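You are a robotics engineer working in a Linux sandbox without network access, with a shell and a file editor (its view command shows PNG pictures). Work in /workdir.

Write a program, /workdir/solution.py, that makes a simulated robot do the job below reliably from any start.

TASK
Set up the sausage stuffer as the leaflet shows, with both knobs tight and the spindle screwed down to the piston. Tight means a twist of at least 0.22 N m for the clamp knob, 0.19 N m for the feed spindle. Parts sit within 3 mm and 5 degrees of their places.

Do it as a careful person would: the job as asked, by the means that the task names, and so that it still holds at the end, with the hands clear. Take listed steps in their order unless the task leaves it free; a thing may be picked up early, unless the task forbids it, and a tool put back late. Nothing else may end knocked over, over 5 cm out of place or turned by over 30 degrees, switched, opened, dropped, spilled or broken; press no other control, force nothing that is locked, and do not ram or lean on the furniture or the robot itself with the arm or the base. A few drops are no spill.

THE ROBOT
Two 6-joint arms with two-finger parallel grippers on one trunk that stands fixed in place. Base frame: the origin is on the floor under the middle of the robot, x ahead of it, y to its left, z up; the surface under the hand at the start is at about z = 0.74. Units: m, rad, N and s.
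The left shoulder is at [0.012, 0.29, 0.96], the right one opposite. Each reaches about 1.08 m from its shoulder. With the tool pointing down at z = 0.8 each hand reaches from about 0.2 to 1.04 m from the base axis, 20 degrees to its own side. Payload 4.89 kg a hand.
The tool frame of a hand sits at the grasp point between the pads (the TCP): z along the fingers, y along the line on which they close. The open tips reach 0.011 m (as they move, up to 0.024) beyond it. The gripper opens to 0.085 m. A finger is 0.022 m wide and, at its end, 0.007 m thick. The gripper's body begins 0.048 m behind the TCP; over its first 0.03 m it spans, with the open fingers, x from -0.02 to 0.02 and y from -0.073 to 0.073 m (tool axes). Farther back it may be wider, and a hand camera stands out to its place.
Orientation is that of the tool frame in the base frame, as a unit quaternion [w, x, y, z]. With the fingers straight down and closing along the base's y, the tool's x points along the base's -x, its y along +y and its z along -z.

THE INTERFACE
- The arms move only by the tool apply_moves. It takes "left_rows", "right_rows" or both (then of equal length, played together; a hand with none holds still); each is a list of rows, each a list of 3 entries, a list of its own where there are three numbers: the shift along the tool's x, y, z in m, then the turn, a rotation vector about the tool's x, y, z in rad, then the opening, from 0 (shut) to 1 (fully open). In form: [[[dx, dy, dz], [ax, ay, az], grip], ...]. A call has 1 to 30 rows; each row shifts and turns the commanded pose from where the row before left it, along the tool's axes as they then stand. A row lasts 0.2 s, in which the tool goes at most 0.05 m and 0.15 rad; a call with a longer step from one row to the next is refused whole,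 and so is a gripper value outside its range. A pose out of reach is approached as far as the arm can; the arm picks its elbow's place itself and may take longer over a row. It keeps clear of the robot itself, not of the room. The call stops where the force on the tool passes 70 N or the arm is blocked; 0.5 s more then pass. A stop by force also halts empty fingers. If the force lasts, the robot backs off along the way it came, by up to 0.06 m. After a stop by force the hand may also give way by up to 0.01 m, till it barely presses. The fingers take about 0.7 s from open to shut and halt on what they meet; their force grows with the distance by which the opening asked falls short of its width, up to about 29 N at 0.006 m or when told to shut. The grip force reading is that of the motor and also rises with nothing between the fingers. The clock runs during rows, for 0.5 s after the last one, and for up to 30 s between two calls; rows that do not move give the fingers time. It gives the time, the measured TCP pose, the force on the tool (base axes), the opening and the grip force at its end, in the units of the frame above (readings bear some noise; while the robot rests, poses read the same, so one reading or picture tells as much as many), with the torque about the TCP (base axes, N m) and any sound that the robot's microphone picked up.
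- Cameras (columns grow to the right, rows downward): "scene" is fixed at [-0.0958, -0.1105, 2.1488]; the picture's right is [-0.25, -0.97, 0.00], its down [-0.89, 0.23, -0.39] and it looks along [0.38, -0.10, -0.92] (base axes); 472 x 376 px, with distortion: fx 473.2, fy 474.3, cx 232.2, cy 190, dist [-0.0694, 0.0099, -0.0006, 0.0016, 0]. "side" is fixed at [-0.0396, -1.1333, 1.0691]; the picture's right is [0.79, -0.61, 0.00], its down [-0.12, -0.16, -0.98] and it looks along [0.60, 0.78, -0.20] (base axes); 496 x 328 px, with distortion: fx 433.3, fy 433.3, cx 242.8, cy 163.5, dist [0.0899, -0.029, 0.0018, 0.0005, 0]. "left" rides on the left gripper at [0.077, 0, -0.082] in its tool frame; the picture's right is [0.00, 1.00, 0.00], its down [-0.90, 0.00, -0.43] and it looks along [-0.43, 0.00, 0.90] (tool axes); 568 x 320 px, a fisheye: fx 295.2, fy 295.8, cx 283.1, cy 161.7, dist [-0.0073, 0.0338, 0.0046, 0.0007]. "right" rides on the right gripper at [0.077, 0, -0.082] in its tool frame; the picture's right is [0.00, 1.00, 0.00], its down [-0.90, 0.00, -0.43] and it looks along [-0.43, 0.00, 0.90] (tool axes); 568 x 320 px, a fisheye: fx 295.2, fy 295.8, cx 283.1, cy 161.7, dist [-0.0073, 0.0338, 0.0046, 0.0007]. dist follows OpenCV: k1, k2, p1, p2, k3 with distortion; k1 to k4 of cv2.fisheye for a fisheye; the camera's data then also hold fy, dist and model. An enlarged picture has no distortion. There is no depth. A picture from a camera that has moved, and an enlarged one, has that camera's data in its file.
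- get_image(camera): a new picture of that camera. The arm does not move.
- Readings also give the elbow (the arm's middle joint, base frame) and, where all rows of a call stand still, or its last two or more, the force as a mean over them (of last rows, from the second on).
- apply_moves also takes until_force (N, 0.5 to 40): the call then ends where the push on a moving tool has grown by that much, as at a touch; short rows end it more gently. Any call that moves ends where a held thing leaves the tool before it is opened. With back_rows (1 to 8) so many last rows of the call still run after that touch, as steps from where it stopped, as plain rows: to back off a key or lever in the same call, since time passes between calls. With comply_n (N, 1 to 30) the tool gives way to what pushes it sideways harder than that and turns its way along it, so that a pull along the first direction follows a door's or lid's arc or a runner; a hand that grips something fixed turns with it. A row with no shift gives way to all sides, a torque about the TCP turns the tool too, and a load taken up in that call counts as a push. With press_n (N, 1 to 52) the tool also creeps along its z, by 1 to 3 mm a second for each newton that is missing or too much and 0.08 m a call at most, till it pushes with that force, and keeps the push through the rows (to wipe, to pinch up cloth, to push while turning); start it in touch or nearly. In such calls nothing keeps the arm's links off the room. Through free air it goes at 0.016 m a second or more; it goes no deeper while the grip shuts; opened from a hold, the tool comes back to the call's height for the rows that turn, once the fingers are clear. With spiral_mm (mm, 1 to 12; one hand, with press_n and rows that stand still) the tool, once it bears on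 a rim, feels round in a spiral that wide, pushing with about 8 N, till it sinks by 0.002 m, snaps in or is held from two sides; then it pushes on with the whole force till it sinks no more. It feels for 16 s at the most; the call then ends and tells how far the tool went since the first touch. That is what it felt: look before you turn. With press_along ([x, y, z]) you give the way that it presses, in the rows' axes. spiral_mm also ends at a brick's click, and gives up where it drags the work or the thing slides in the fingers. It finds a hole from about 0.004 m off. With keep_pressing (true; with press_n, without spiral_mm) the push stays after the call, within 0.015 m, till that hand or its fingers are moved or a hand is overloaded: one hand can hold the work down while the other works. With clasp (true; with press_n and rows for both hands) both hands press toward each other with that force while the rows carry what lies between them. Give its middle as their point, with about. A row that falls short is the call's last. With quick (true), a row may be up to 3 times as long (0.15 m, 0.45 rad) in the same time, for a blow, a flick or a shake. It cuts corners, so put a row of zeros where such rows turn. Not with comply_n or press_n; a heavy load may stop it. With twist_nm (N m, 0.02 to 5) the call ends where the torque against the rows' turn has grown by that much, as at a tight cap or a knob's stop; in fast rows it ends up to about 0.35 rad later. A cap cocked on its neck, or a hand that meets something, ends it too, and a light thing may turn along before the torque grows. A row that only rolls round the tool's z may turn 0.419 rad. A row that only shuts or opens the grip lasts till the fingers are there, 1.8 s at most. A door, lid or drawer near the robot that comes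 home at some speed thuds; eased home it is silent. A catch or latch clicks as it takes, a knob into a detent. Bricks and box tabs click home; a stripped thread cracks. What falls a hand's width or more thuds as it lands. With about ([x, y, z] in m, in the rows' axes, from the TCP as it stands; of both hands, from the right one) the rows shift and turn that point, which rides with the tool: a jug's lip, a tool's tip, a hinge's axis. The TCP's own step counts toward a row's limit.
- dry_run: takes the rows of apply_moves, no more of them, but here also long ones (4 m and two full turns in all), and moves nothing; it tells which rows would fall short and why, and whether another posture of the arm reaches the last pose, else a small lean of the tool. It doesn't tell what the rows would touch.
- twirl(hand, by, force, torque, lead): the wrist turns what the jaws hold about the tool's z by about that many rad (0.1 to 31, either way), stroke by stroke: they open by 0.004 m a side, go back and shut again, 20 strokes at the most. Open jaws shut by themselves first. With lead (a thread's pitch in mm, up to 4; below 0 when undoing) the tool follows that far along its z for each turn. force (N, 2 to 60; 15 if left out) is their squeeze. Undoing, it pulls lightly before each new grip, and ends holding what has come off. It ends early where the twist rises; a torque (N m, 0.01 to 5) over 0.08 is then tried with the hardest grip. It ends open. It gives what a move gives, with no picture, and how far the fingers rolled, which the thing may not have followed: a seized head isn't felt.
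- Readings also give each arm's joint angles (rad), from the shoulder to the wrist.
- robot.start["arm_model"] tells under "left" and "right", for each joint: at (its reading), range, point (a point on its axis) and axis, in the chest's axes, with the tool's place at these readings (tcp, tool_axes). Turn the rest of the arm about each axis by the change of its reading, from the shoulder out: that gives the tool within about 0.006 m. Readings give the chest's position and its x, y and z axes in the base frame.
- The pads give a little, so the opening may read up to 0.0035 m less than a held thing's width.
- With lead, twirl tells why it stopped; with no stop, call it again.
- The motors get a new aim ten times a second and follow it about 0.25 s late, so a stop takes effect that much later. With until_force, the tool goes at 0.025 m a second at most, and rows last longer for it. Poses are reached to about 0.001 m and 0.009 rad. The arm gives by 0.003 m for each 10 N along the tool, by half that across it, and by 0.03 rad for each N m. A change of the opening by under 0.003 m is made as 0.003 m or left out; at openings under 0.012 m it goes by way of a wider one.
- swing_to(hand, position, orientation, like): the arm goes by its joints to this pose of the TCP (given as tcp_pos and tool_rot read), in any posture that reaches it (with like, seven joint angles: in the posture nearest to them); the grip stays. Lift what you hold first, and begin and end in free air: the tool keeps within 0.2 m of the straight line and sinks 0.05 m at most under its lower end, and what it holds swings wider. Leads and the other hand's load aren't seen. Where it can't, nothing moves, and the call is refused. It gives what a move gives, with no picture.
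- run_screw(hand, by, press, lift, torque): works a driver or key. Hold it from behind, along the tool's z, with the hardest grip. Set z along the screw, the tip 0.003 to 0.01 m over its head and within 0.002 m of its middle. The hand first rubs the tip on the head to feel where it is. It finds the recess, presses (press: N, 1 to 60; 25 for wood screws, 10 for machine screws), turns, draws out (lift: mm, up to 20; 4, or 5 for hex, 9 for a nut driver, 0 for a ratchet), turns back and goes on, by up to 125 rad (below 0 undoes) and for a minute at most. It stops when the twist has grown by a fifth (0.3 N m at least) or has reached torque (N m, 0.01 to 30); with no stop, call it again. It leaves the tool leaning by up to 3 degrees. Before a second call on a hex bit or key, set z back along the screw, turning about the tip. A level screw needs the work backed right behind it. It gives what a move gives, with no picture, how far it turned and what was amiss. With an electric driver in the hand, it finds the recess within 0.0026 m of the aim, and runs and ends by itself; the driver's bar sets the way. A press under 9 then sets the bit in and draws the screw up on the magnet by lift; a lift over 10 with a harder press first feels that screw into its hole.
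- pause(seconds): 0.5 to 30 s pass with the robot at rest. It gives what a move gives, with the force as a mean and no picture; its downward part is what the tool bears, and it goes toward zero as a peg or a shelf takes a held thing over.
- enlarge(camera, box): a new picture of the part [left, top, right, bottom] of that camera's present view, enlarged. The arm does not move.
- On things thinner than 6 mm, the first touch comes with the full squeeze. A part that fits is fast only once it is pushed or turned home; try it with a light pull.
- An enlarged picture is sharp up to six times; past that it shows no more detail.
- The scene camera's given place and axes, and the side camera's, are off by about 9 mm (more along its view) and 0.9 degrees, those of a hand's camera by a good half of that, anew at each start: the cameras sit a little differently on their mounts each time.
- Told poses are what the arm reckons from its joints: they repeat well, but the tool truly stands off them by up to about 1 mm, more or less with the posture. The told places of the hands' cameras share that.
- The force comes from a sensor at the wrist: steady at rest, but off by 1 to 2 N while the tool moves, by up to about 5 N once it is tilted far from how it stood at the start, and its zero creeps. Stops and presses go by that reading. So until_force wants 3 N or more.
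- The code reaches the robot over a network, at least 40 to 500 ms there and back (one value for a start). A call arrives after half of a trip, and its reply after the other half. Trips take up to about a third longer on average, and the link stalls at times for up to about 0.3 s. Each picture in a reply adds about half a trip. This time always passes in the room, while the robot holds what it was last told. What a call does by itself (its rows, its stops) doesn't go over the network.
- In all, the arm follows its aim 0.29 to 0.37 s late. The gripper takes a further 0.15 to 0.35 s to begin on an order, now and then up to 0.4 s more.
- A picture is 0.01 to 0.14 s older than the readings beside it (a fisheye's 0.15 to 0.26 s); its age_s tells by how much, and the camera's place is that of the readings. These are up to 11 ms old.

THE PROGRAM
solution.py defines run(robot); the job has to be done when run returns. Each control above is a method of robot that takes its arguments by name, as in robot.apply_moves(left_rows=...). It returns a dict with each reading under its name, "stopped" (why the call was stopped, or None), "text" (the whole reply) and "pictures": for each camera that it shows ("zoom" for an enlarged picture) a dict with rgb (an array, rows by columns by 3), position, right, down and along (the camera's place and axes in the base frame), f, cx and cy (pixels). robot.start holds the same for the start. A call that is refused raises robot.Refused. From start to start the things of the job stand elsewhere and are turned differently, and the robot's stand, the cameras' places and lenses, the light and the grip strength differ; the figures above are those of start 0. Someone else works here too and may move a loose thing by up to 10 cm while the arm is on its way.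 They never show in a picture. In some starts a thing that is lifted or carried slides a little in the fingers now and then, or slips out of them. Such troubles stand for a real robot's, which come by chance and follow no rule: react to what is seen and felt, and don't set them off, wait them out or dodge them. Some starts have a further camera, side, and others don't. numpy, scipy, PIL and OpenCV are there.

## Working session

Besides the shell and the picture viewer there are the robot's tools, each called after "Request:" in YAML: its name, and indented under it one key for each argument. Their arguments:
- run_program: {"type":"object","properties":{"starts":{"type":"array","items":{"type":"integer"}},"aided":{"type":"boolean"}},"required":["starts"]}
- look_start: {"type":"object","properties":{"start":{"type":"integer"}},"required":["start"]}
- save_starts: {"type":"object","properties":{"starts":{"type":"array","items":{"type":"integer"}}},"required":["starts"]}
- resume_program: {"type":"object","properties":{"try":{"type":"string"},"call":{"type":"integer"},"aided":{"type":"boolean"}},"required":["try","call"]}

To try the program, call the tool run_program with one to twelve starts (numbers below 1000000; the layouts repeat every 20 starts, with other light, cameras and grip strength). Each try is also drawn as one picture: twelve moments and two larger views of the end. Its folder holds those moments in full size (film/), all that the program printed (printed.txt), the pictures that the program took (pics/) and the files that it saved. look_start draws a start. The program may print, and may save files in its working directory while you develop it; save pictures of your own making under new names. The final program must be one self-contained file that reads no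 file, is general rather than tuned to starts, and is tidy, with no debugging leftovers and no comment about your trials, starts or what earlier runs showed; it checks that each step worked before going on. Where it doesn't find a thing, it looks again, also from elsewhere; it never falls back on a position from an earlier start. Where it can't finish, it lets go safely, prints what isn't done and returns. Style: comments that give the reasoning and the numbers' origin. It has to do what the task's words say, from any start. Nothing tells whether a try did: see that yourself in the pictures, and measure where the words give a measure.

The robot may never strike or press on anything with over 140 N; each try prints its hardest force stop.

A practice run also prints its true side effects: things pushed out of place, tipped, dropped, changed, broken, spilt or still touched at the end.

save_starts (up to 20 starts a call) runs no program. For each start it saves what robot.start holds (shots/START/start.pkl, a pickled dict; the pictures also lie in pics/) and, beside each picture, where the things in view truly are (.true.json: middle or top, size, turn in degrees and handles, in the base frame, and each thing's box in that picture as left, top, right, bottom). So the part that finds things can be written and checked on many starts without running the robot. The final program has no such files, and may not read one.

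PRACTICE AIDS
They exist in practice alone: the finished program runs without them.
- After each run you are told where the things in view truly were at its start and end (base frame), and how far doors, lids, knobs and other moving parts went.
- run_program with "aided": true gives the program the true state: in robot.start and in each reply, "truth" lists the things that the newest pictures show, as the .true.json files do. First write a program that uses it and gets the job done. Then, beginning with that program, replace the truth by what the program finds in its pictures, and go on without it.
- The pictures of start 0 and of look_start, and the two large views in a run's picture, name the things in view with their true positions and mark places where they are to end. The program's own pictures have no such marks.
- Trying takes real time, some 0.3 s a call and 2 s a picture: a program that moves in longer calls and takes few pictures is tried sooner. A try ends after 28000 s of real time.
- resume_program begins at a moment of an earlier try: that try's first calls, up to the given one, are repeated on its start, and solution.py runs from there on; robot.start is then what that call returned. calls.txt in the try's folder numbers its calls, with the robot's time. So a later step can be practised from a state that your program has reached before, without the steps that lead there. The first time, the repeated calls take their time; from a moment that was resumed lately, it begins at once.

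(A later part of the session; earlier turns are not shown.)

```bash
cd /workdir && cat src/b_arm.py src/c_cam.py src/d_fit.py
```

```text
# ----------------------------------------------------------------------------
# Arms
# ----------------------------------------------------------------------------

MAX_GAP = 0.085
ROW_TURN = 0.14         # rad a row; the interface allows 0.15
ROW_ROLL = 0.40         # rad a row about the tool's z alone; it allows 0.419
JOINT_MARGIN = 0.02     # rad kept from the ends of the joints' ranges


class Kinematics:
    """The arm's joints, from robot.start["arm_model"], to tell beforehand what is in reach."""

    def __init__(self, model, chest):
        self.used = [i for i, (low, high) in enumerate(model["range"]) if high > low]
        self.at = np.array(model["at"])[self.used]
        self.low, self.high = (np.array(model["range"])[self.used] + (JOINT_MARGIN, -JOINT_MARGIN)).T
        self.points = apply(chest, np.array(model["point"])[self.used])
        self.axes = unit(np.array(model["axis"])[self.used]) @ chest[:3, :3].T
        x, _, z = np.array(model["tool_axes"])
        self.tool = chest @ frame_from(model["tcp"], z, x)

    def roll(self, q):
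        """The last joint's angle, counted about the tool's z (one arm's readings are mirrored)."""
        return q[5] * np.sign(self.axes[5] @ self.tool[:3, 2])

    def forward(self, q):
        """The tool's pose, and a point and the direction of each joint's axis."""
        T, points, axes = np.eye(4), [], []
        for point, axis, angle in zip(self.points, self.axes, q - self.at):
            points.append(T[:3, :3] @ point + T[:3, 3])
            axes.append(T[:3, :3] @ axis)
            step = turn(axis * angle)
            step[:3, 3] = point - step[:3, :3] @ point
            T = T @ step
        return T @ self.tool, np.array(points), np.array(axes)

    def solve(self, goal, q):
        """Joint angles near q that reach the goal, or None."""
        q = np.array(q, float)
        for _ in range(30):
            T, points, axes = self.forward(q)
            miss = np.r_[goal[:3, 3] - T[:3, 3], cv2.Rodrigues(goal[:3, :3] @ T[:3, :3].T)[0].ravel()]
            if np.abs(miss).max() < 1e-3:
                return q
            J = np.vstack([np.cross(axes, T[:3, 3] - points).T, axes.T])
            step = np.linalg.solve(J.T @ J + 1e-4 * np.eye(6), J.T @ miss)
            q += step / max(1.0, np.abs(step).max() / 0.5)
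        return None

    def allowed(self, q):
        """Inside the ranges, with the elbow bent and the wrist's axes well apart."""
        return q is not None and (q > self.low).all() and (q < self.high).all() and q[2] > 0.12 and abs(math.sin(q[4])) > 0.3

    def posture(self, goal):
        """Joint angles at the goal, in the same posture as at the start; None if it is out of reach."""
        q = self.at
        for T in between(self.tool, goal, roll_between(self.tool, goal), (0.35, 0.7, 1)):
            found = self.solve(T, q)
            q = q if found is None else found
        if found is not None:
            found[5] = wrap(found[5])
        return found if self.allowed(found) else None

    def follow(self, poses, q):
        """Joint angles at the end of a path, or None if some pose of it is out of reach."""
        for T in poses:
            q = self.solve(T, q)
            if not self.allowed(q):
                return None
        return q


def between(A, B, roll, fractions):
    """Poses on the straight way from A to B: the tool's z swings the short way while the tool rolls by `roll`."""
    lean = swing(A[:3, 2], B[:3, 2])
    return [pose(A[:3, 3] + s * (B[:3, 3] - A[:3, 3]), (turn(lean * s) @ A @ turn(EZ * roll * s))[:3, :3])
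            for s in fractions]


def roll_between(A, B):
    return yaw_of(inv(turn(swing(A[:3, 2], B[:3, 2])) @ A) @ B)


class Arm:
    def __init__(self, robot, side):
        start = robot.start
        self.robot, self.side = robot, side
        chest = pose(start["chest position"], np.array(start["chest axes"]).T)
        self.joints = Kinematics(start["arm_model"][side], chest)
        self.grip = 1.0
        self.read(start)

    def read(self, reply):
        def value(name):
            return np.array(reply[f"{self.side}_{name}"], float)

        self.T = pose(value("tcp_pos"), Rotation.from_quat(np.roll(value("tool_rot"), -1)).as_matrix())
        self.q = value("joint angles")[self.joints.used]
        self.force = value("mean force" if f"{self.side}_mean force" in reply else "contact_force")
        self.torque = value("torque")
        self.gap = float(value("finger_gap"))
        self.stopped = reply.get("stopped")
        self.aim = self.T       # the commanded pose, as far as it is known
        self.reply = reply
        return reply

    @property
    def position(self):
        return self.T[:3, 3].copy()

    @property
    def roll(self):
        return self.joints.roll(self.q)

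    def route(self, start, goal, q):
        """The roll with which a straight move reaches the goal, and the joints there; None if none does."""
        short = roll_between(start, goal)
        for roll in (short, short - math.copysign(2 * math.pi, short)):
            span = max(gap_between(start, goal)[0] / 0.15, angle_between(start[:3, 2], goal[:3, 2]) / 0.4, abs(roll) / 1.5)
            end = self.joints.follow(between(start, goal, roll, np.linspace(0, 1, int(span) + 2)[1:]), q)
            if end is not None:
                return roll, end
        return None

    def path(self, goals, speed=0.04):
        """One pose a row on straight legs through the goals, each begun and ended gently; None if out of reach."""
        poses, start, q = [], self.aim, self.q
        for goal in goals:
            route = self.route(start, goal, q)
            if route is None:
                return None
            roll, q = route
            angle = math.hypot(roll, angle_between(start[:3, 2], goal[:3, 2]))
            count = math.ceil(max(gap_between(start, goal)[0] / speed, angle / ROW_TURN))
            steps = np.r_[1 / 3, 2 / 3, np.ones(count - 1), 2 / 3, 1 / 3] if count > 1 else np.ones(1)
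            poses += between(start, goal, roll, np.cumsum(steps) / steps.sum())
            start = goal
        return poses

    def row(self, step=np.eye(4)):
        return [[float(v) for v in step[:3, 3]], [float(v) for v in rotvec(step)], float(self.grip)]

    def rows_through(self, poses):
        return [self.row(inv(A) @ B) for A, B in zip([self.aim] + poses, poses)]

    def confirms(self, poses):
        """Whether the robot, which also knows its body and its other arm, can follow these poses."""
        rows = self.rows_through(poses[::-math.ceil(len(poses) / 30)][::-1])
        try:
            return "fall short" not in self.robot.dry_run(**{f"{self.side}_rows": rows})["text"]
        except self.robot.Refused:
            return False

    def play(self, rows, **options):
        """Runs rows, 30 to a call, until one call is stopped."""
        for first in range(0, len(rows), 30):
            before = aim = self.aim
            for step, angle, _ in rows[first:first + 30]:
                aim = aim @ pose(step) @ turn(angle)
            self.read(self.robot.apply_moves(**{f"{self.side}_rows": rows[first:first + 30]}, **options))
            if self.stopped:
                break
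            # The joints stick up to 1 mm from their aim. After a short move the sum of the rows therefore tells
            # the commanded pose better than the reading does, which then counts for a third.
            miss = inv(aim) @ self.T
            if gap_between(before, aim)[0] < 0.06 and gap_between(aim, self.T)[0] < 0.002:
                self.aim = aim @ pose(miss[:3, 3] / 3) @ turn(rotvec(miss) / 3)

    def move(self, *goals, speed=0.04, rest=1, **options):
        """Straight moves at `speed` m a row, then a rest of some rows."""
        poses = self.path(goals, speed)
        if poses is None:
            raise Failed(f"the {self.side} hand cannot reach {np.round(goals[-1][:3, 3], 3)}")
        self.play(self.rows_through(poses) + [self.row()] * rest, **options)

    def settle(self, goal, point, tolerance=0.35 * MM):
        """Moves to the goal, and hops there anew until a point of the tool (its own axes) is right, seen from above."""
        self.move(goal, speed=0.01, rest=2)
        for _ in range(4):
            if np.linalg.norm((apply(self.T, point) - apply(goal, point))[:2]) < tolerance:
                break
            self.move(moved(goal, 0.004 * EZ), goal, speed=0.004, rest=2)

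    def aim_gap(self, gap):
        """Sets the opening for the rows to come; 0 is the full grip."""
        self.grip = float(np.clip(gap / MAX_GAP, 0, 1))

    def set_gap(self, gap):
        self.aim_gap(gap)
        self.play([self.row()] * 3)


# ----------------------------------------------------------------------------
# Pictures
# ----------------------------------------------------------------------------

def camera_pose(picture):
    return frame_from(picture["position"], picture["along"], picture["right"])


def lens_pixels(picture, rays):
    """Pixels of rays (camera axes) in a plain picture, through its lens's distortion."""
    x, y, z = np.asarray(rays, float).T
    k = picture["dist"]
    if picture["model"] == "fisheye":
        r = np.maximum(np.hypot(x, y), 1e-9)
        a = np.arctan2(r, z)
        scale = a * (1 + k[0] * a ** 2 + k[1] * a ** 4 + k[2] * a ** 6 + k[3] * a ** 8) / r
        u, v = x * scale, y * scale
    else:
        x, y = x / z, y / z
        r2 = x * x + y * y
        scale = 1 + k[0] * r2 + k[1] * r2 ** 2 + k[4] * r2 ** 3
        u = x * scale + 2 * k[2] * x * y + k[3] * (r2 + 2 * x * x)
        v = y * scale + k[2] * (r2 + 2 * y * y) + 2 * k[3] * x * y
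    return np.column_stack([picture["f"] * u + picture["cx"], picture["fy"] * v + picture["cy"]])


# Colours are taken relative to the table's, which undoes each camera's cast. The blue-grey table then reads
# (1, 1, 1) times its shading, and log(red / blue) is 0 on it and 0.18 on anything white, black or steel.

def warmth(r, g, b):
    return np.log((r + 0.05) / (b + 0.05))


def ramp(value, low, high):
    return np.clip((value - low) / (high - low), 0, 1)


# For each look, the quantities that are higher inside a piece than around it, scaled to about grey levels.
# Any one of them may show the edge: black plastic, for one, shines as bright as the table in glancing light.
CONTRAST = {
    "red": lambda r, g, b: [140 * (r - g)],
    "white": lambda r, g, b: [140 * g, 300 * (r - b)],
    "bright": lambda r, g, b: [140 * g],
    "dark": lambda r, g, b: [-140 * g],
    "black": lambda r, g, b: [-50 * (r + g + b), 25 * ramp(warmth(r, g, b), 0, 0.2)],
    "steel": lambda r, g, b: [45 * ramp(warmth(r, g, b), -0.02, 0.18)],
    "thread": lambda r, g, b: [60 * ramp(b, 0.35, 0.75), -45 * ramp(warmth(r, g, b), 0.3, 0.7)],
    "brass": lambda r, g, b: [140 * (g - b)],
    "bore": lambda r, g, b: [140 * (b - g)],
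    "hole": lambda r, g, b: [140 * (0.5 * g - r)],
    "blue": lambda r, g, b: [140 * (b - r)],
}


class View:
    """An enlarged (pinhole) picture. `fix` leads from the camera's told pose to its true one."""

    def __init__(self, picture, told=None, fix=np.eye(4), hiders=(), table_colour=(1.0, 1.0, 1.0)):
        self.rgb = cv2.GaussianBlur(picture["rgb"].astype(np.float32), (0, 0), 0.8) / np.float32(table_colour)
        self.f, self.centre = picture["f"], np.array([picture["cx"], picture["cy"]])
        self.size = np.array(self.rgb.shape[1::-1])
        self.told, self.fix = camera_pose(picture) if told is None else told, fix
        self.hiders = list(hiders)

    @property
    def T(self):
        return self.told @ self.fix

    def pixels(self, rays):
        return self.f * rays[:, :2] / np.maximum(rays[:, 2:], 1e-3) + self.centre

    def project(self, points):
        return self.pixels(apply(inv(self.T), points))

    def holds(self, pixels, margin=0):
        return ((pixels >= margin) & (pixels <= self.size - 1 - margin)).all(-1)

    def footprint(self, z):
        """Where the picture's corners lie on a level plane, up to 0.55 m from under the camera."""
        corners = np.array([[u, v] for u in (0, self.size[0]) for v in (0, self.size[1])])
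        rays = np.column_stack([(corners - self.centre) / self.f, np.ones(4)]) @ self.T[:3, :3].T
        return self.T[:2, 3] + np.clip(rays[:, :2] * (self.T[2, 3] - z) / np.maximum(-rays[:, 2:], 0.05), -0.55, 0.55)

    def colours(self, pixels):
        x, y = np.moveaxis(np.atleast_3d(pixels).astype(np.float32), -1, 0)
        return cv2.remap(self.rgb, x, y, cv2.INTER_LINEAR, borderMode=cv2.BORDER_REPLICATE)

    def open_pixels(self):
        """False where the hiders (the camera's own fingers) are in the way, with 15 px to spare."""
        u, v = np.meshgrid(*(np.linspace(0, n - 1, n // 8) for n in self.size))
        rays = np.column_stack([(np.column_stack([u.ravel(), v.ravel()]) - self.centre) / self.f, np.ones(u.size)])
        free = in_sight(self.T[:3, 3], apply(self.T, rays), self.hiders)
        free = cv2.erode(free.reshape(u.shape).astype(np.uint8), np.ones((5, 5), np.uint8))
        return cv2.resize(free, tuple(self.size), interpolation=cv2.INTER_NEAREST)

    def outline(self, shape, T, spacing=5.0):
        """Visible outline points of a shape at T: in its own axes, their outward normals, their solids' numbers."""
        to_camera = inv(self.T) @ T
        points, normals, owners = [np.zeros((0, 3))], [np.zeros((0, 2))], [np.zeros(0, int)]
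        for number, solid in enumerate(shape):
            rays = apply(to_camera, solid.corners)
            if solid.look is None or rays[:, 2].min() < 0.02:
                continue
            flat = self.pixels(rays)
            loop = cv2.convexHull(flat.astype(np.float32), returnPoints=False).ravel()
            sides = flat[np.roll(loop, -1)] - flat[loop]
            lengths = np.linalg.norm(sides, axis=1)
            ends = np.cumsum(lengths)
            count = int(np.clip(ends[-1] / spacing, 16, 400))
            along = (np.arange(count) + 0.5) * ends[-1] / count
            k = np.searchsorted(ends, along)
            back = ((ends[k] - along) / lengths[k])[:, None]
            points.append(solid.corners[loop[k]] * back + solid.corners[np.roll(loop, -1)[k]] * (1 - back))
            normals.append(unit(sides[k][:, ::-1] * (1, -1)))
            owners.append(np.full(count, number))
        points, normals, owners = np.vstack(points), np.vstack(normals), np.concatenate(owners)
        seen = self.holds(self.pixels(apply(to_camera, points)), 3)
        points, normals, owners = points[seen], normals[seen], owners[seen]

        # A point is left out behind any other solid, and before one that looks the same (red bridge, red plate).
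        scene = [(shape, T), *self.hiders]
        looks = np.array([str(solid.look) for solids, _ in scene for solid in solids])
        behind = entries(self.T[:3, 3], apply(T, points), scene)
        behind[owners, np.arange(len(owners))] = np.inf
        first = behind.min(0)
        seen = np.isinf(first) | ((first > -SKIN) & (looks[behind.argmin(0)] != looks[owners]))
        return points[seen], normals[seen], owners[seen]

    def edges(self, shape, T, reach):
        """Looks up to `reach` m to both sides of the outline for each piece's kind of edge.

        Returns the outline's points, normals and owners, the edge's offset along the normal (px) and its strength.
        """
        points, normals, owners = self.outline(shape, T)
        if len(points) == 0:
            return points, normals, owners, np.zeros(0), np.zeros(0)
        rays = apply(inv(self.T) @ T, points)
        reach = max(2.5, reach * self.f / np.median(rays[:, 2]))
        steps = np.arange(-math.ceil(reach) - 2, math.ceil(reach) + 3)
        across = self.pixels(rays)[:, None] + steps[:, None] * normals[:, None]
        tangents = normals[:, None, ::-1] * (1, -1)
        colours = sum(self.colours(across + k * tangents) for k in (-1.5, 0, 1.5)) / 3
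        fall, steps = np.zeros((len(points), len(steps) - 2)), steps[1:-1]
        for number in np.unique(owners):
            profiles = np.array(CONTRAST[shape[number].look](*np.moveaxis(colours[owners == number], -1, 0)))
            fall[owners == number] = (profiles[..., :-2] - profiles[..., 2:]).max(0)
        peaks = (fall[:, 1:-1] >= fall[:, :-2]) & (fall[:, 1:-1] >= fall[:, 2:])
        merit = np.sqrt(np.maximum(fall[:, 1:-1], 0)) * peaks * np.exp(-0.5 * (steps[1:-1] / reach) ** 2)
        rows, best = np.arange(len(points)), merit.argmax(1) + 1
        before, top, after = (fall[rows, best + k] for k in (-1, 0, 1))
        offsets = steps[best] + np.clip(0.5 * (after - before) / np.maximum(2 * top - before - after, 1e-6), -0.5, 0.5)
        return points, normals, owners, offsets, np.where(merit.max(1) > 0, top, 0.0)


def twist(values):
    return pose(values[:3]) @ turn(values[3:])


def fit(shape, T, views, freedom, reach, camera_freedom=None):
    """Moves a shape from T until its outline lies on the pictures' edges.

    `freedom` is the spread allowed along and about the shape's own axes. With `camera_freedom`, the views' common
    camera correction is fitted too. Returns the pose and the share of the outline that found its edge.
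    """
    first, first_fix = T, views[0].fix
    spread = np.r_[freedom, camera_freedom] if camera_freedom is not None else np.array(freedom, float)
    for stage in np.r_[reach * 0.72 ** np.arange(max(0, math.log(0.8 * MM / reach, 0.72))), [0.8 * MM] * 3]:
        rows, offsets, weights, scales = [], [], [], []
        for view in views:
            points, normals, _, offset, strength = view.edges(shape, T, stage)
            to_camera = inv(view.T) @ T
            rays = apply(to_camera, points)
            slope = view.f / rays[:, 2:] * np.column_stack([normals, -(normals * rays[:, :2]).sum(1) / rays[:, 2]])
            own = slope @ to_camera[:3, :3]
            rows.append(np.hstack([own, np.cross(points, own), -slope, -np.cross(rays, slope)])[:, :len(spread)])
            offsets.append(offset)
            weights.append(np.clip((strength - 4) / 12, 0, 1))
            scales.append(np.maximum(0.7, 0.35 * stage * view.f / rays[:, 2]))
        J, offset, weight, scale = np.vstack(rows), *map(np.concatenate, (offsets, weights, scales))
        if weight.sum() < 10:
            return T, 0.0
        drift = np.concatenate([np.r_[D[:3, 3], rotvec(D)] for D in (inv(first) @ T, inv(first_fix) @ views[0].fix)])
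        step = np.zeros(len(spread))
        for _ in range(4):
            # Neighbouring points err together, so each counts as good to only three times the robust scale.
            w = weight / (1 + ((offset - J @ step) / scale) ** 2) / (3 * scale) ** 2
            step = np.linalg.solve(J.T @ (J * w[:, None]) + np.diag(spread ** -2.0),
                                   J.T @ (w * offset) - drift[:len(spread)] / spread ** 2)
        T = T @ twist(step[:6])
        if camera_freedom is not None:
            fix = views[0].fix @ twist(step[6:])
            for view in views:
                view.fix = fix
    return T, float(np.mean((weight > 0.3) & (np.abs(offset - J @ step) < 2 * scale)))
```

```bash
cd /workdir && cat src/e_find.py src/f_scene.py
```

```text
# ----------------------------------------------------------------------------
# Finding things: colour templates on a top view give candidates, and the
# outline fit confirms and refines them.
# ----------------------------------------------------------------------------

TABLE_Z = 0.74          # from the task's description


def lying(height, dip):
    """Rest pose of a long part whose z points along +x and down by `dip`, with its own x level."""
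    return frame_from((0, 0, height), (math.cos(dip), 0, -math.sin(dip)), EY)


FLAT = (0.01, 0.01, 0.003, 0.003, 0.003, 0.2)       # stands flat on the table
ROUND = (0.01, 0.01, 0.003, 0.003, 0.003, 1e-4)     # the same, with no turn to be seen
LOOSE = (0.008, 0.008, 0.008, 0.15, 0.15, 0.2)      # may lean on the drying board

# How a thing rests; the height of its outline (m); the turn after which its template repeats (degrees); the colour
# of its surroundings; and its freedom in the fit.
Search = namedtuple("Search", "rest height period around freedom")
SEARCH = {
    "frame": Search(np.eye(4), 0.015, 180, "not red", FLAT),
    "barrel": Search(np.eye(4), 0.100, 0, "not red", ROUND),
    "bridge": Search(np.eye(4), 0.010, 180, "not red", FLAT),
    "piston": Search(np.eye(4), 0.012, 0, "ground", ROUND),
    "horn": Search(lying(0.020, 5 * DEG), 0.016, 360, "ground", LOOSE),
    "spindle": Search(lying(0.007, -6 * DEG), 0.014, 360, "ground", LOOSE),
    "knob": Search(np.eye(4), 0.014, 0, "ground", FLAT),
    "fallen knob": Search(np.eye(4), 0.016, 0, "not knob", LOOSE),
    "board": Search(np.eye(4), 0.006, 180, "not blue", FLAT),
}

# Plainer shapes for some templates. Of the frame only the plate's border counts, since what stands on it shows
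# elsewhere from every viewpoint; of the barrel only the meat, which also colours the inner wall; of a knob only its
# head; and one that may lie any way up is just a spot of black and brass.
TEMPLATES = {"frame": [box((-99, 99), (-84, 74), (0, 15), "red"), lathe([(60, 0), (60, 16)])],
             "barrel": [lathe([(43, 0), (43, 99)]), disc(40, 100, "red")],
             "knob": SHAPES["knob"][:1],
             "fallen knob": [lathe([(17, 0), (17, 1)]), disc(9, 2, "knob")]}


def colour_maps(rgb):
    """How well each pixel (0 to 1) agrees with each look."""
    r, g, b = np.moveaxis(rgb, -1, 0)
    warm = warmth(r, g, b)
    red = ramp(np.log((r + 0.05) / (g + 0.05)), 0.25, 0.5)
    brass = ramp(np.log((g + 0.05) / (b + 0.05)), 0.4, 0.7)
    blue = ramp(-warm, 0.15, 0.3)
    ground = 1 - ramp(warm, 0.06, 0.12)
    neutral = (1 - ground) * (1 - red) * (1 - brass)
    black = neutral * (1 - ramp(g, 0.8, 1.2))
    knob = np.maximum(black, brass * (1 - ramp(r - g, 0.6, 0.9)))
    return {"red": red, "not red": 1 - red, "blue": blue, "not blue": 1 - blue, "brass": brass,
            "ground": ground, "table": ground * (1 - blue), "steel": neutral, "bright": 1 - red,
            "white": neutral * ramp(g, 0.7, 1.0), "black": black, "knob": knob, "not knob": 1 - knob}


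class TopView:
    """The colour maps of some pictures on a level plane, `cell` m to the pixel; rows run along y, columns along x."""

    def __init__(self, views, z, cell):
        spots = np.vstack([view.footprint(z) for view in views])
        self.corner, self.cell = spots.min(0), cell
        x, y = np.meshgrid(*(np.arange(low, high, cell) for low, high in zip(spots.min(0), spots.max(0))))
        sums, count = {}, np.zeros(x.shape, np.float32)
        for view in views:
            pixels = view.project(np.column_stack([x.ravel(), y.ravel(), np.full(x.size, z)])).reshape(*x.shape, 2)
            known = cv2.remap(view.open_pixels(), *np.moveaxis(pixels.astype(np.float32), -1, 0), cv2.INTER_NEAREST)
            count += known
            for look, values in colour_maps(view.colours(pixels)).items():
                sums[look] = sums.get(look, 0) + values * known
        # What no picture shows counts neither for nor against a match.
        self.maps = {look: np.where(count > 0, total / np.maximum(count, 1), np.float32(0.45)) for look, total in sums.items()}

    def template(self, shape, T, around):
        """Masks by look for a shape seen from above; with `around`, also one for a band 6 to 14 mm outside it."""
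        size = 2 * int(max(np.linalg.norm(apply(T, solid.corners)[:, :2], axis=1).max() for solid in shape) / self.cell) + 19
        fine = self.cell / 3
        labels = np.zeros((3 * size, 3 * size), np.uint8)
        looks = [None] + sorted({solid.look for solid in shape if solid.look in self.maps})
        for solid in sorted(shape, key=lambda s: apply(T, s.corners)[:, 2].max()):
            flat = np.int32(np.round(apply(T, solid.corners)[:, :2] / fine) + 3 * size // 2)
            cv2.fillConvexPoly(labels, cv2.convexHull(flat), 1 + (looks.index(solid.look) if solid.look in looks else 0))
        masks = [(look, labels == 1 + k) for k, look in enumerate(looks) if look]
        if around:
            away = cv2.distanceTransform(np.uint8(labels == 0), cv2.DIST_L2, 3) * fine
            masks.append((around, (away > 0.006) & (away < 0.014)))
        # Cells on a mask's border count little, since the shape's tilt and the viewpoint shift it.
        masks = [(look, cv2.resize(np.float32(mask), (size, size), interpolation=cv2.INTER_AREA) ** 4) for look, mask in masks]
        return [(look, mask / mask.sum()) for look, mask in masks]

    def matches(self, shape, rest, yaws, around, count):
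        """The best few (score, x and y, yaw), at least 3 cm apart. The mask that agrees least gives the score."""
        scores = [np.min([cv2.filter2D(self.maps[look], -1, mask, borderType=cv2.BORDER_CONSTANT)
                          for look, mask in self.template(shape, turn(EZ * yaw) @ rest, around)], axis=0) for yaw in yaws]
        best, which, found = np.max(scores, axis=0), np.argmax(scores, axis=0), []
        for _ in range(count):
            row, column = np.unravel_index(best.argmax(), best.shape)
            found.append((best[row, column], self.corner + self.cell * np.array([column, row]), yaws[which[row, column]]))
            cv2.circle(best, (int(column), int(row)), int(0.03 / self.cell), 0, -1)
        return found


def variants(name, T):
    """Poses that look alike in a template, and so all have to be tried in the fit."""
    if name in ("frame", "board"):
        return [T, T @ turn(EZ * math.pi)]
    if name == "knob":
        return [T @ turn(EZ * a * DEG) for a in (0, 15, 30)]
    if name == "fallen knob":
        # Upright, on its collar's rim and its head's edge, on a flat, or upside down; the head stays where it is.
        found = [T]
        for tilt, yaws in ((0, (0, 15, 30)), (49, range(0, 360, 30)), (90, range(0, 360, 30)), (180, (0, 15, 30))):
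            rest = turn(EY * tilt * DEG) @ turn(EZ * 22.5 * DEG) @ shift(z=-KNOB_HEAD * MM)
            height = TABLE_Z - min(apply(rest, solid.corners)[:, 2].min() for solid in SHAPES["knob"])
            found += [upright((*apply(T, KNOB_HEAD * MM * EZ)[:2], height), yaw * DEG) @ rest for yaw in yaws]
        return found
    if name == "horn":
        return [T @ turn(EZ * a * DEG) for a in (0, -20, 20, 45)]
    if name == "spindle":
        return [T @ turn(EZ * a * DEG) for a in (-12, 12)]
    return [T]


def best_fit(shape, guesses, views, freedom, reach):
    """The fit that explains most: the length of outline that lies on edges, less the length that does not."""
    def support(T, share):
        return (2 * share - 1) * sum(len(view.outline(shape, T)[0]) for view in views) if share > 0.5 else share - 0.5

    return max((fit(shape, T, views, freedom, reach) for T in guesses), key=lambda result: support(*result))


def find(name, shape, view):
    """All (quality, pose) of things of this name in the picture, the best first."""
    rest, height, period, around, freedom = SEARCH[name]
    top = TopView([view], TABLE_Z + height, 0.004 if name in ("frame", "board") else 0.002)
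    yaws = np.arange(0, max(period, 1), 10) * DEG
    found = []
    for score, spot, yaw in top.matches(TEMPLATES.get(name, shape), rest, yaws, around, 4 if "knob" in name else 2):
        if score > 0.5:
            T, share = best_fit(shape, variants(name, upright((*spot, TABLE_Z), yaw) @ rest), [view], freedom, 0.007)
            found.append((score * share, T))
    return sorted((item for item in found if item[0] > 0.3), key=lambda item: -item[0])


def find_leaflet(views):
    """(quality, pose) of the leaflet, by its lower edge: 0.42 m of white with table before it and beside it."""
    edge = [box((3, 11), (-205, 205), (0, 1), "steel"), box((-26, -6), (-210, 210), (0, 1), "ground"),
            *(box((-10, 4), (side * 222, side * 240), (0, 1), "table") for side in (-1, 1))]
    score, spot, yaw = TopView(views, TABLE_Z, 0.004).matches(edge, np.eye(4), np.arange(-45, 46, 2.5) * DEG, None, 1)[0]
    return score, upright((*spot, TABLE_Z), yaw)


# ----------------------------------------------------------------------------
# The things on the table, and the hands among them
# ----------------------------------------------------------------------------

# The tool's pose in the part's axes; the part's width there; how much less this grasp is liked (in mm of room);
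# and how much wider than the part the fingers are as they come down.
FINGER_ROOM = 0.020
Grasp = namedtuple("Grasp", "local width penalty opening", defaults=[0.0, FINGER_ROOM])
WRIST = 0.242           # from the TCP back to the wrist's middle, by the arm's model


def cloud(shape, step):
    """Points on and just under the surface of a shape, about `step` m apart."""
    points = []
    for solid in shape:
        low, high = solid.corners.min(0), solid.corners.max(0)
        lines = [np.linspace(a, b, int((b - a) / step) + 2) for a, b in zip(low, high)]
        grid = np.stack(np.meshgrid(*lines), -1).reshape(-1, 3)
        depth = solid.distance(grid)
        points += [solid.corners[::1 + len(solid.corners) // 40], grid[(depth < 1e-6) & (depth > -step / 2)]]
    return np.vstack(points)


@functools.lru_cache(None)
def hand_shape(gap_mm):
    """The gripper's solids, of which the camera is the last, and points on them."""
    solids = [box(*sides) for sides in hand_boxes(gap_mm * MM)]
    return solids, np.vstack([cloud([solid], solid.radius / 3.5) for solid in solids])


class Thing:
    def __init__(self, kind, T=None):
        self.kind, self.shape, self.T = kind, SHAPES[kind], T
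        self.points = cloud(self.shape, 0.012)
        self.centre = (self.points.min(0) + self.points.max(0)) / 2
        self.radius = np.linalg.norm(self.points - self.centre, axis=1).max()
        self.fallen = False     # it has slipped from the fingers or been pushed by them, and may lie any way

    @property
    def middle(self):
        return apply(self.T, self.centre)

    @property
    def search_name(self):
        return "fallen knob" if self.fallen and self.kind == "knob" else self.kind

    @property
    def freedom(self):
        return LOOSE if self.fallen else SEARCH[self.kind].freedom

    def fit(self, views, reach):
        shape = SPINDLE_FROM_ABOVE if self.kind == "spindle" and self.T[2, 2] > 0.8 else self.shape
        guesses = variants(self.search_name, self.T) if self.kind == "knob" else [self.T]
        T, share = best_fit(shape, guesses, views, self.freedom, reach)
        return moved(T, EZ * max(0, TABLE_Z - apply(T, self.points)[:, 2].min())), share     # nothing is below the table

    def clearance(self, points, cap):
        """The least distance of the points from the thing, or `cap` if that is less."""
        points = apply(inv(self.T), points[np.linalg.norm(points - self.middle, axis=1) < self.radius + cap])
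        for solid in self.shape:
            near = points[np.linalg.norm(points - solid.middle, axis=1) < solid.radius + cap]
            cap = min(cap, solid.distance(near).min(initial=cap))
        return cap


class Hand(Arm):
    """An arm with its camera and what it holds. `things` are all things of the job."""

    def __init__(self, robot, side, things):
        super().__init__(robot, side)
        self.things = things
        self.lens = robot.start["pictures"][side]
        self.mount = inv(self.T) @ camera_pose(self.lens)
        self.fix, self.table_colour = np.eye(4), np.ones(3)
        self.held, self.hold, self.width = None, None, 0.0     # the thing in the fingers, its pose in the tool's axes

    @property
    def grasp(self):
        return Grasp(inv(self.hold), self.width)

    def play(self, rows, **options):
        """Runs rows, and makes sure that the load is still there and that only a wanted touch has stopped them."""
        super().play(rows, **options)
        if self.held and self.gap < 0.5 * self.width:
            thing, self.held, T = self.held, None, self.T @ self.hold
            thing.T, thing.fallen = moved(T, EZ * (TABLE_Z - apply(T, thing.points)[:, 2].min())), True
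            raise Failed(f"the {thing.kind} slipped out of the {self.side} hand")
        if self.stopped and not options:
            raise Failed(f"the {self.side} hand was stopped: {self.stopped}")

    def others(self, ignore=()):
        return [thing for thing in self.things if thing.T is not None and thing is not self.held and thing not in ignore]

    def hiders(self, wanted):
        """What may stand between the camera and the wanted thing."""
        middle = self.position if wanted is self.held else wanted.middle
        shapes = [(HIDING.get(thing.kind, thing.shape), thing.T) for thing in self.others([wanted])
                  if np.linalg.norm(thing.middle - middle) < thing.radius + 0.15]
        return shapes + ([(self.held.shape, self.T @ self.hold)] if self.held not in (None, wanted) else [])

    def picture(self, box):
        return self.robot.enlarge(camera=self.side, box=[int(v) for v in box])["pictures"]["zoom"]

    def view(self, picture):
        # The picture's axes have one digit more than the tool's quaternion. Its told place, though, wanders by 1 mm
        # against the tool's, so the camera is placed from the tool.
        self.T = pose(self.position, (camera_pose(picture) @ inv(self.mount))[:3, :3])
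        fingers = hand_shape(round(self.gap / MM))[0][:-1], self.T
        return View(picture, self.T @ self.mount, self.fix, [fingers], self.table_colour)

    def shoot(self, centre, radius, wanted=None):
        """An enlarged picture that takes in a ball, as far as the lens does."""
        ray = apply(inv(self.T @ self.mount @ self.fix), centre)
        pixels = lens_pixels(self.lens, ray + radius * unit(np.cross(ray, [EX, -EX, EY, -EY])))
        size = np.array(self.lens["rgb"].shape[1::-1])
        view = self.view(self.picture([*np.clip(pixels.min(0), 0, size - 60), *np.clip(pixels.max(0), 60, size)]))
        view.hiders += self.hiders(wanted) if wanted else []
        return view

    def clearance(self, poses, gap, ignore=(), cap=0.03, loaded=False):
        """How near the hand, and its load if `loaded`, comes to the things at these poses."""
        points = hand_shape(round(gap / MM))[1]
        if loaded and self.held:
            points = np.vstack([points, apply(self.hold, self.held.points)])
        points = np.vstack([apply(T, points) for T in poses])
        return min([cap] + [thing.clearance(points, cap) for thing in self.others(ignore)])

    def posture(self, T):
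        """Joint angles at T. None if it is out of reach, or leans so far that camera or wrist (60 mm) lack room."""
        q = self.joints.posture(T)
        if q is not None and T[2, 2] > -0.95:
            wrist = np.vstack([self.joints.forward(q)[1][3:5], apply(T, -WRIST * EZ)])
            room = min([wrist[:, 2].min() - TABLE_Z] + [thing.clearance(wrist, 0.1) for thing in self.others()])
            if room < 0.075 or apply(T, hand_shape(0)[0][-1].corners)[:, 2].min() < TABLE_Z + 0.01:
                return None
        return q

    def above(self, T, height):
        """T raised to a height, or as near to it as the arm reaches."""
        raised = (moved(T, rise * EZ) for rise in np.arange(height - T[2, 3], MM, -0.004))
        return next((P for P in raised if self.joints.posture(P) is not None), T)

    def way_to(self, goal):
        """A path up, across and down, at the lowest height that leaves 20 mm to everything, or failing that 8 mm.

        Nothing on the table overhangs the hand, so the upright legs are clear wherever their lower ends are.
        """
        low, gap = min(self.T[2, 3], goal[2, 3]), max(self.gap, self.grip * MAX_GAP * (not self.held))
        if np.linalg.norm((goal - self.T)[:2, 3]) > 0.05:
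            low = max(low, TABLE_Z + 0.14)      # over the barrel, the tallest loose part, wherever it may have been put
        if max(self.T[2, 2], goal[2, 2]) > -0.85:
            low = max(low, TABLE_Z + 0.22)      # a leaning tool's wrist hangs low, and it too has to clear the frame
        for room, height in itertools.product((0.02, 0.008), np.arange(low, 1.26, 0.02)):
            corners = [self.above(T, height) for T in (self.T, goal)]
            route = self.route(self.T, corners[0], self.q)
            route = route and self.route(*corners, route[1])
            if route:
                distance, angle = gap_between(*corners)
                count = 3 + int((distance + 0.1 * max(angle, abs(route[0]))) / room)
                if self.clearance(between(*corners, route[0], np.linspace(0, 1, count)), gap, loaded=True) > room:
                    poses = self.path([T for T, end in zip(corners, (self.T, goal)) if T is not end] + [goal])
                    if poses and self.confirms(poses):
                        return poses
        return None

    def travel(self, goals):
        """Goes to the first of the goals to which there is a way, and returns it."""
        for goal in goals:
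            poses = self.posture(goal) is not None and self.way_to(goal)
            if poses:
                self.play(self.rows_through(poses) + [self.row()] * 2)
                return goal
        raise Failed(f"the {self.side} hand finds no way to where it has to go")

    def take(self, thing, grasp):
        """Comes down the last 0.04 m by feel, and grips."""
        goal = thing.T @ grasp.local
        self.aim_gap(grasp.width + grasp.opening)
        self.move(goal @ shift(z=-0.04), rest=4)
        self.move(goal, speed=0.005, until_force=6)
        arrived = gap_between(self.T, goal)[0] < 0.003
        if arrived:
            self.set_gap(0)
        if not arrived or abs(self.gap - grasp.width) > min(0.004, 0.45 * grasp.width):
            self.set_gap(grasp.width + grasp.opening)
            self.move(self.T @ shift(z=-0.04), speed=0.02)
            thing.fallen = True
            raise Failed(f"the fingers {'missed' if arrived else 'met something on their way to'} the {thing.kind}")
        self.held, self.hold, self.width = thing, inv(self.T) @ thing.T, grasp.width
        if thing.kind in ("horn", "spindle"):
            # The flat pads turn a round shaft square to the line on which they close.
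            axis = self.hold[:3, 2]
            self.hold = turn(swing(axis, axis * (1, 0, 1))) @ self.hold

    def measure_hold(self):
        """Fits the held part in the tool's axes: the pads leave it free only to slide and turn between them."""
        thing = self.held
        view = self.shoot(apply(self.T @ self.hold, thing.centre), thing.radius + 0.008, thing)
        freedom = np.r_[0.004, 0.002, 0.004, 0.02, 0.1, 0.02]
        if thing.kind in ("horn", "spindle"):
            freedom[3 + np.abs(self.hold[:3, 2]).argmax()] = 0.15
        shape = SPINDLE_FROM_ABOVE if thing.kind == "spindle" and self.hold[2, 2] < -0.8 else thing.shape
        T, share = fit(placed(shape, self.hold), self.T, [view], freedom, 0.004)
        if share > 0.5:
            self.hold = inv(self.T) @ T @ self.hold

    def let_go(self):
        """Opens a little, notes where the part now is, and draws the fingers straight back."""
        self.held.T, self.held = self.T @ self.hold, None
        self.set_gap(self.width + 0.012)
        back = 0.045 if self.path([self.T @ shift(z=-0.05)]) else 0.03
        self.move(self.T @ shift(z=-back), speed=0.02, rest=0)
```

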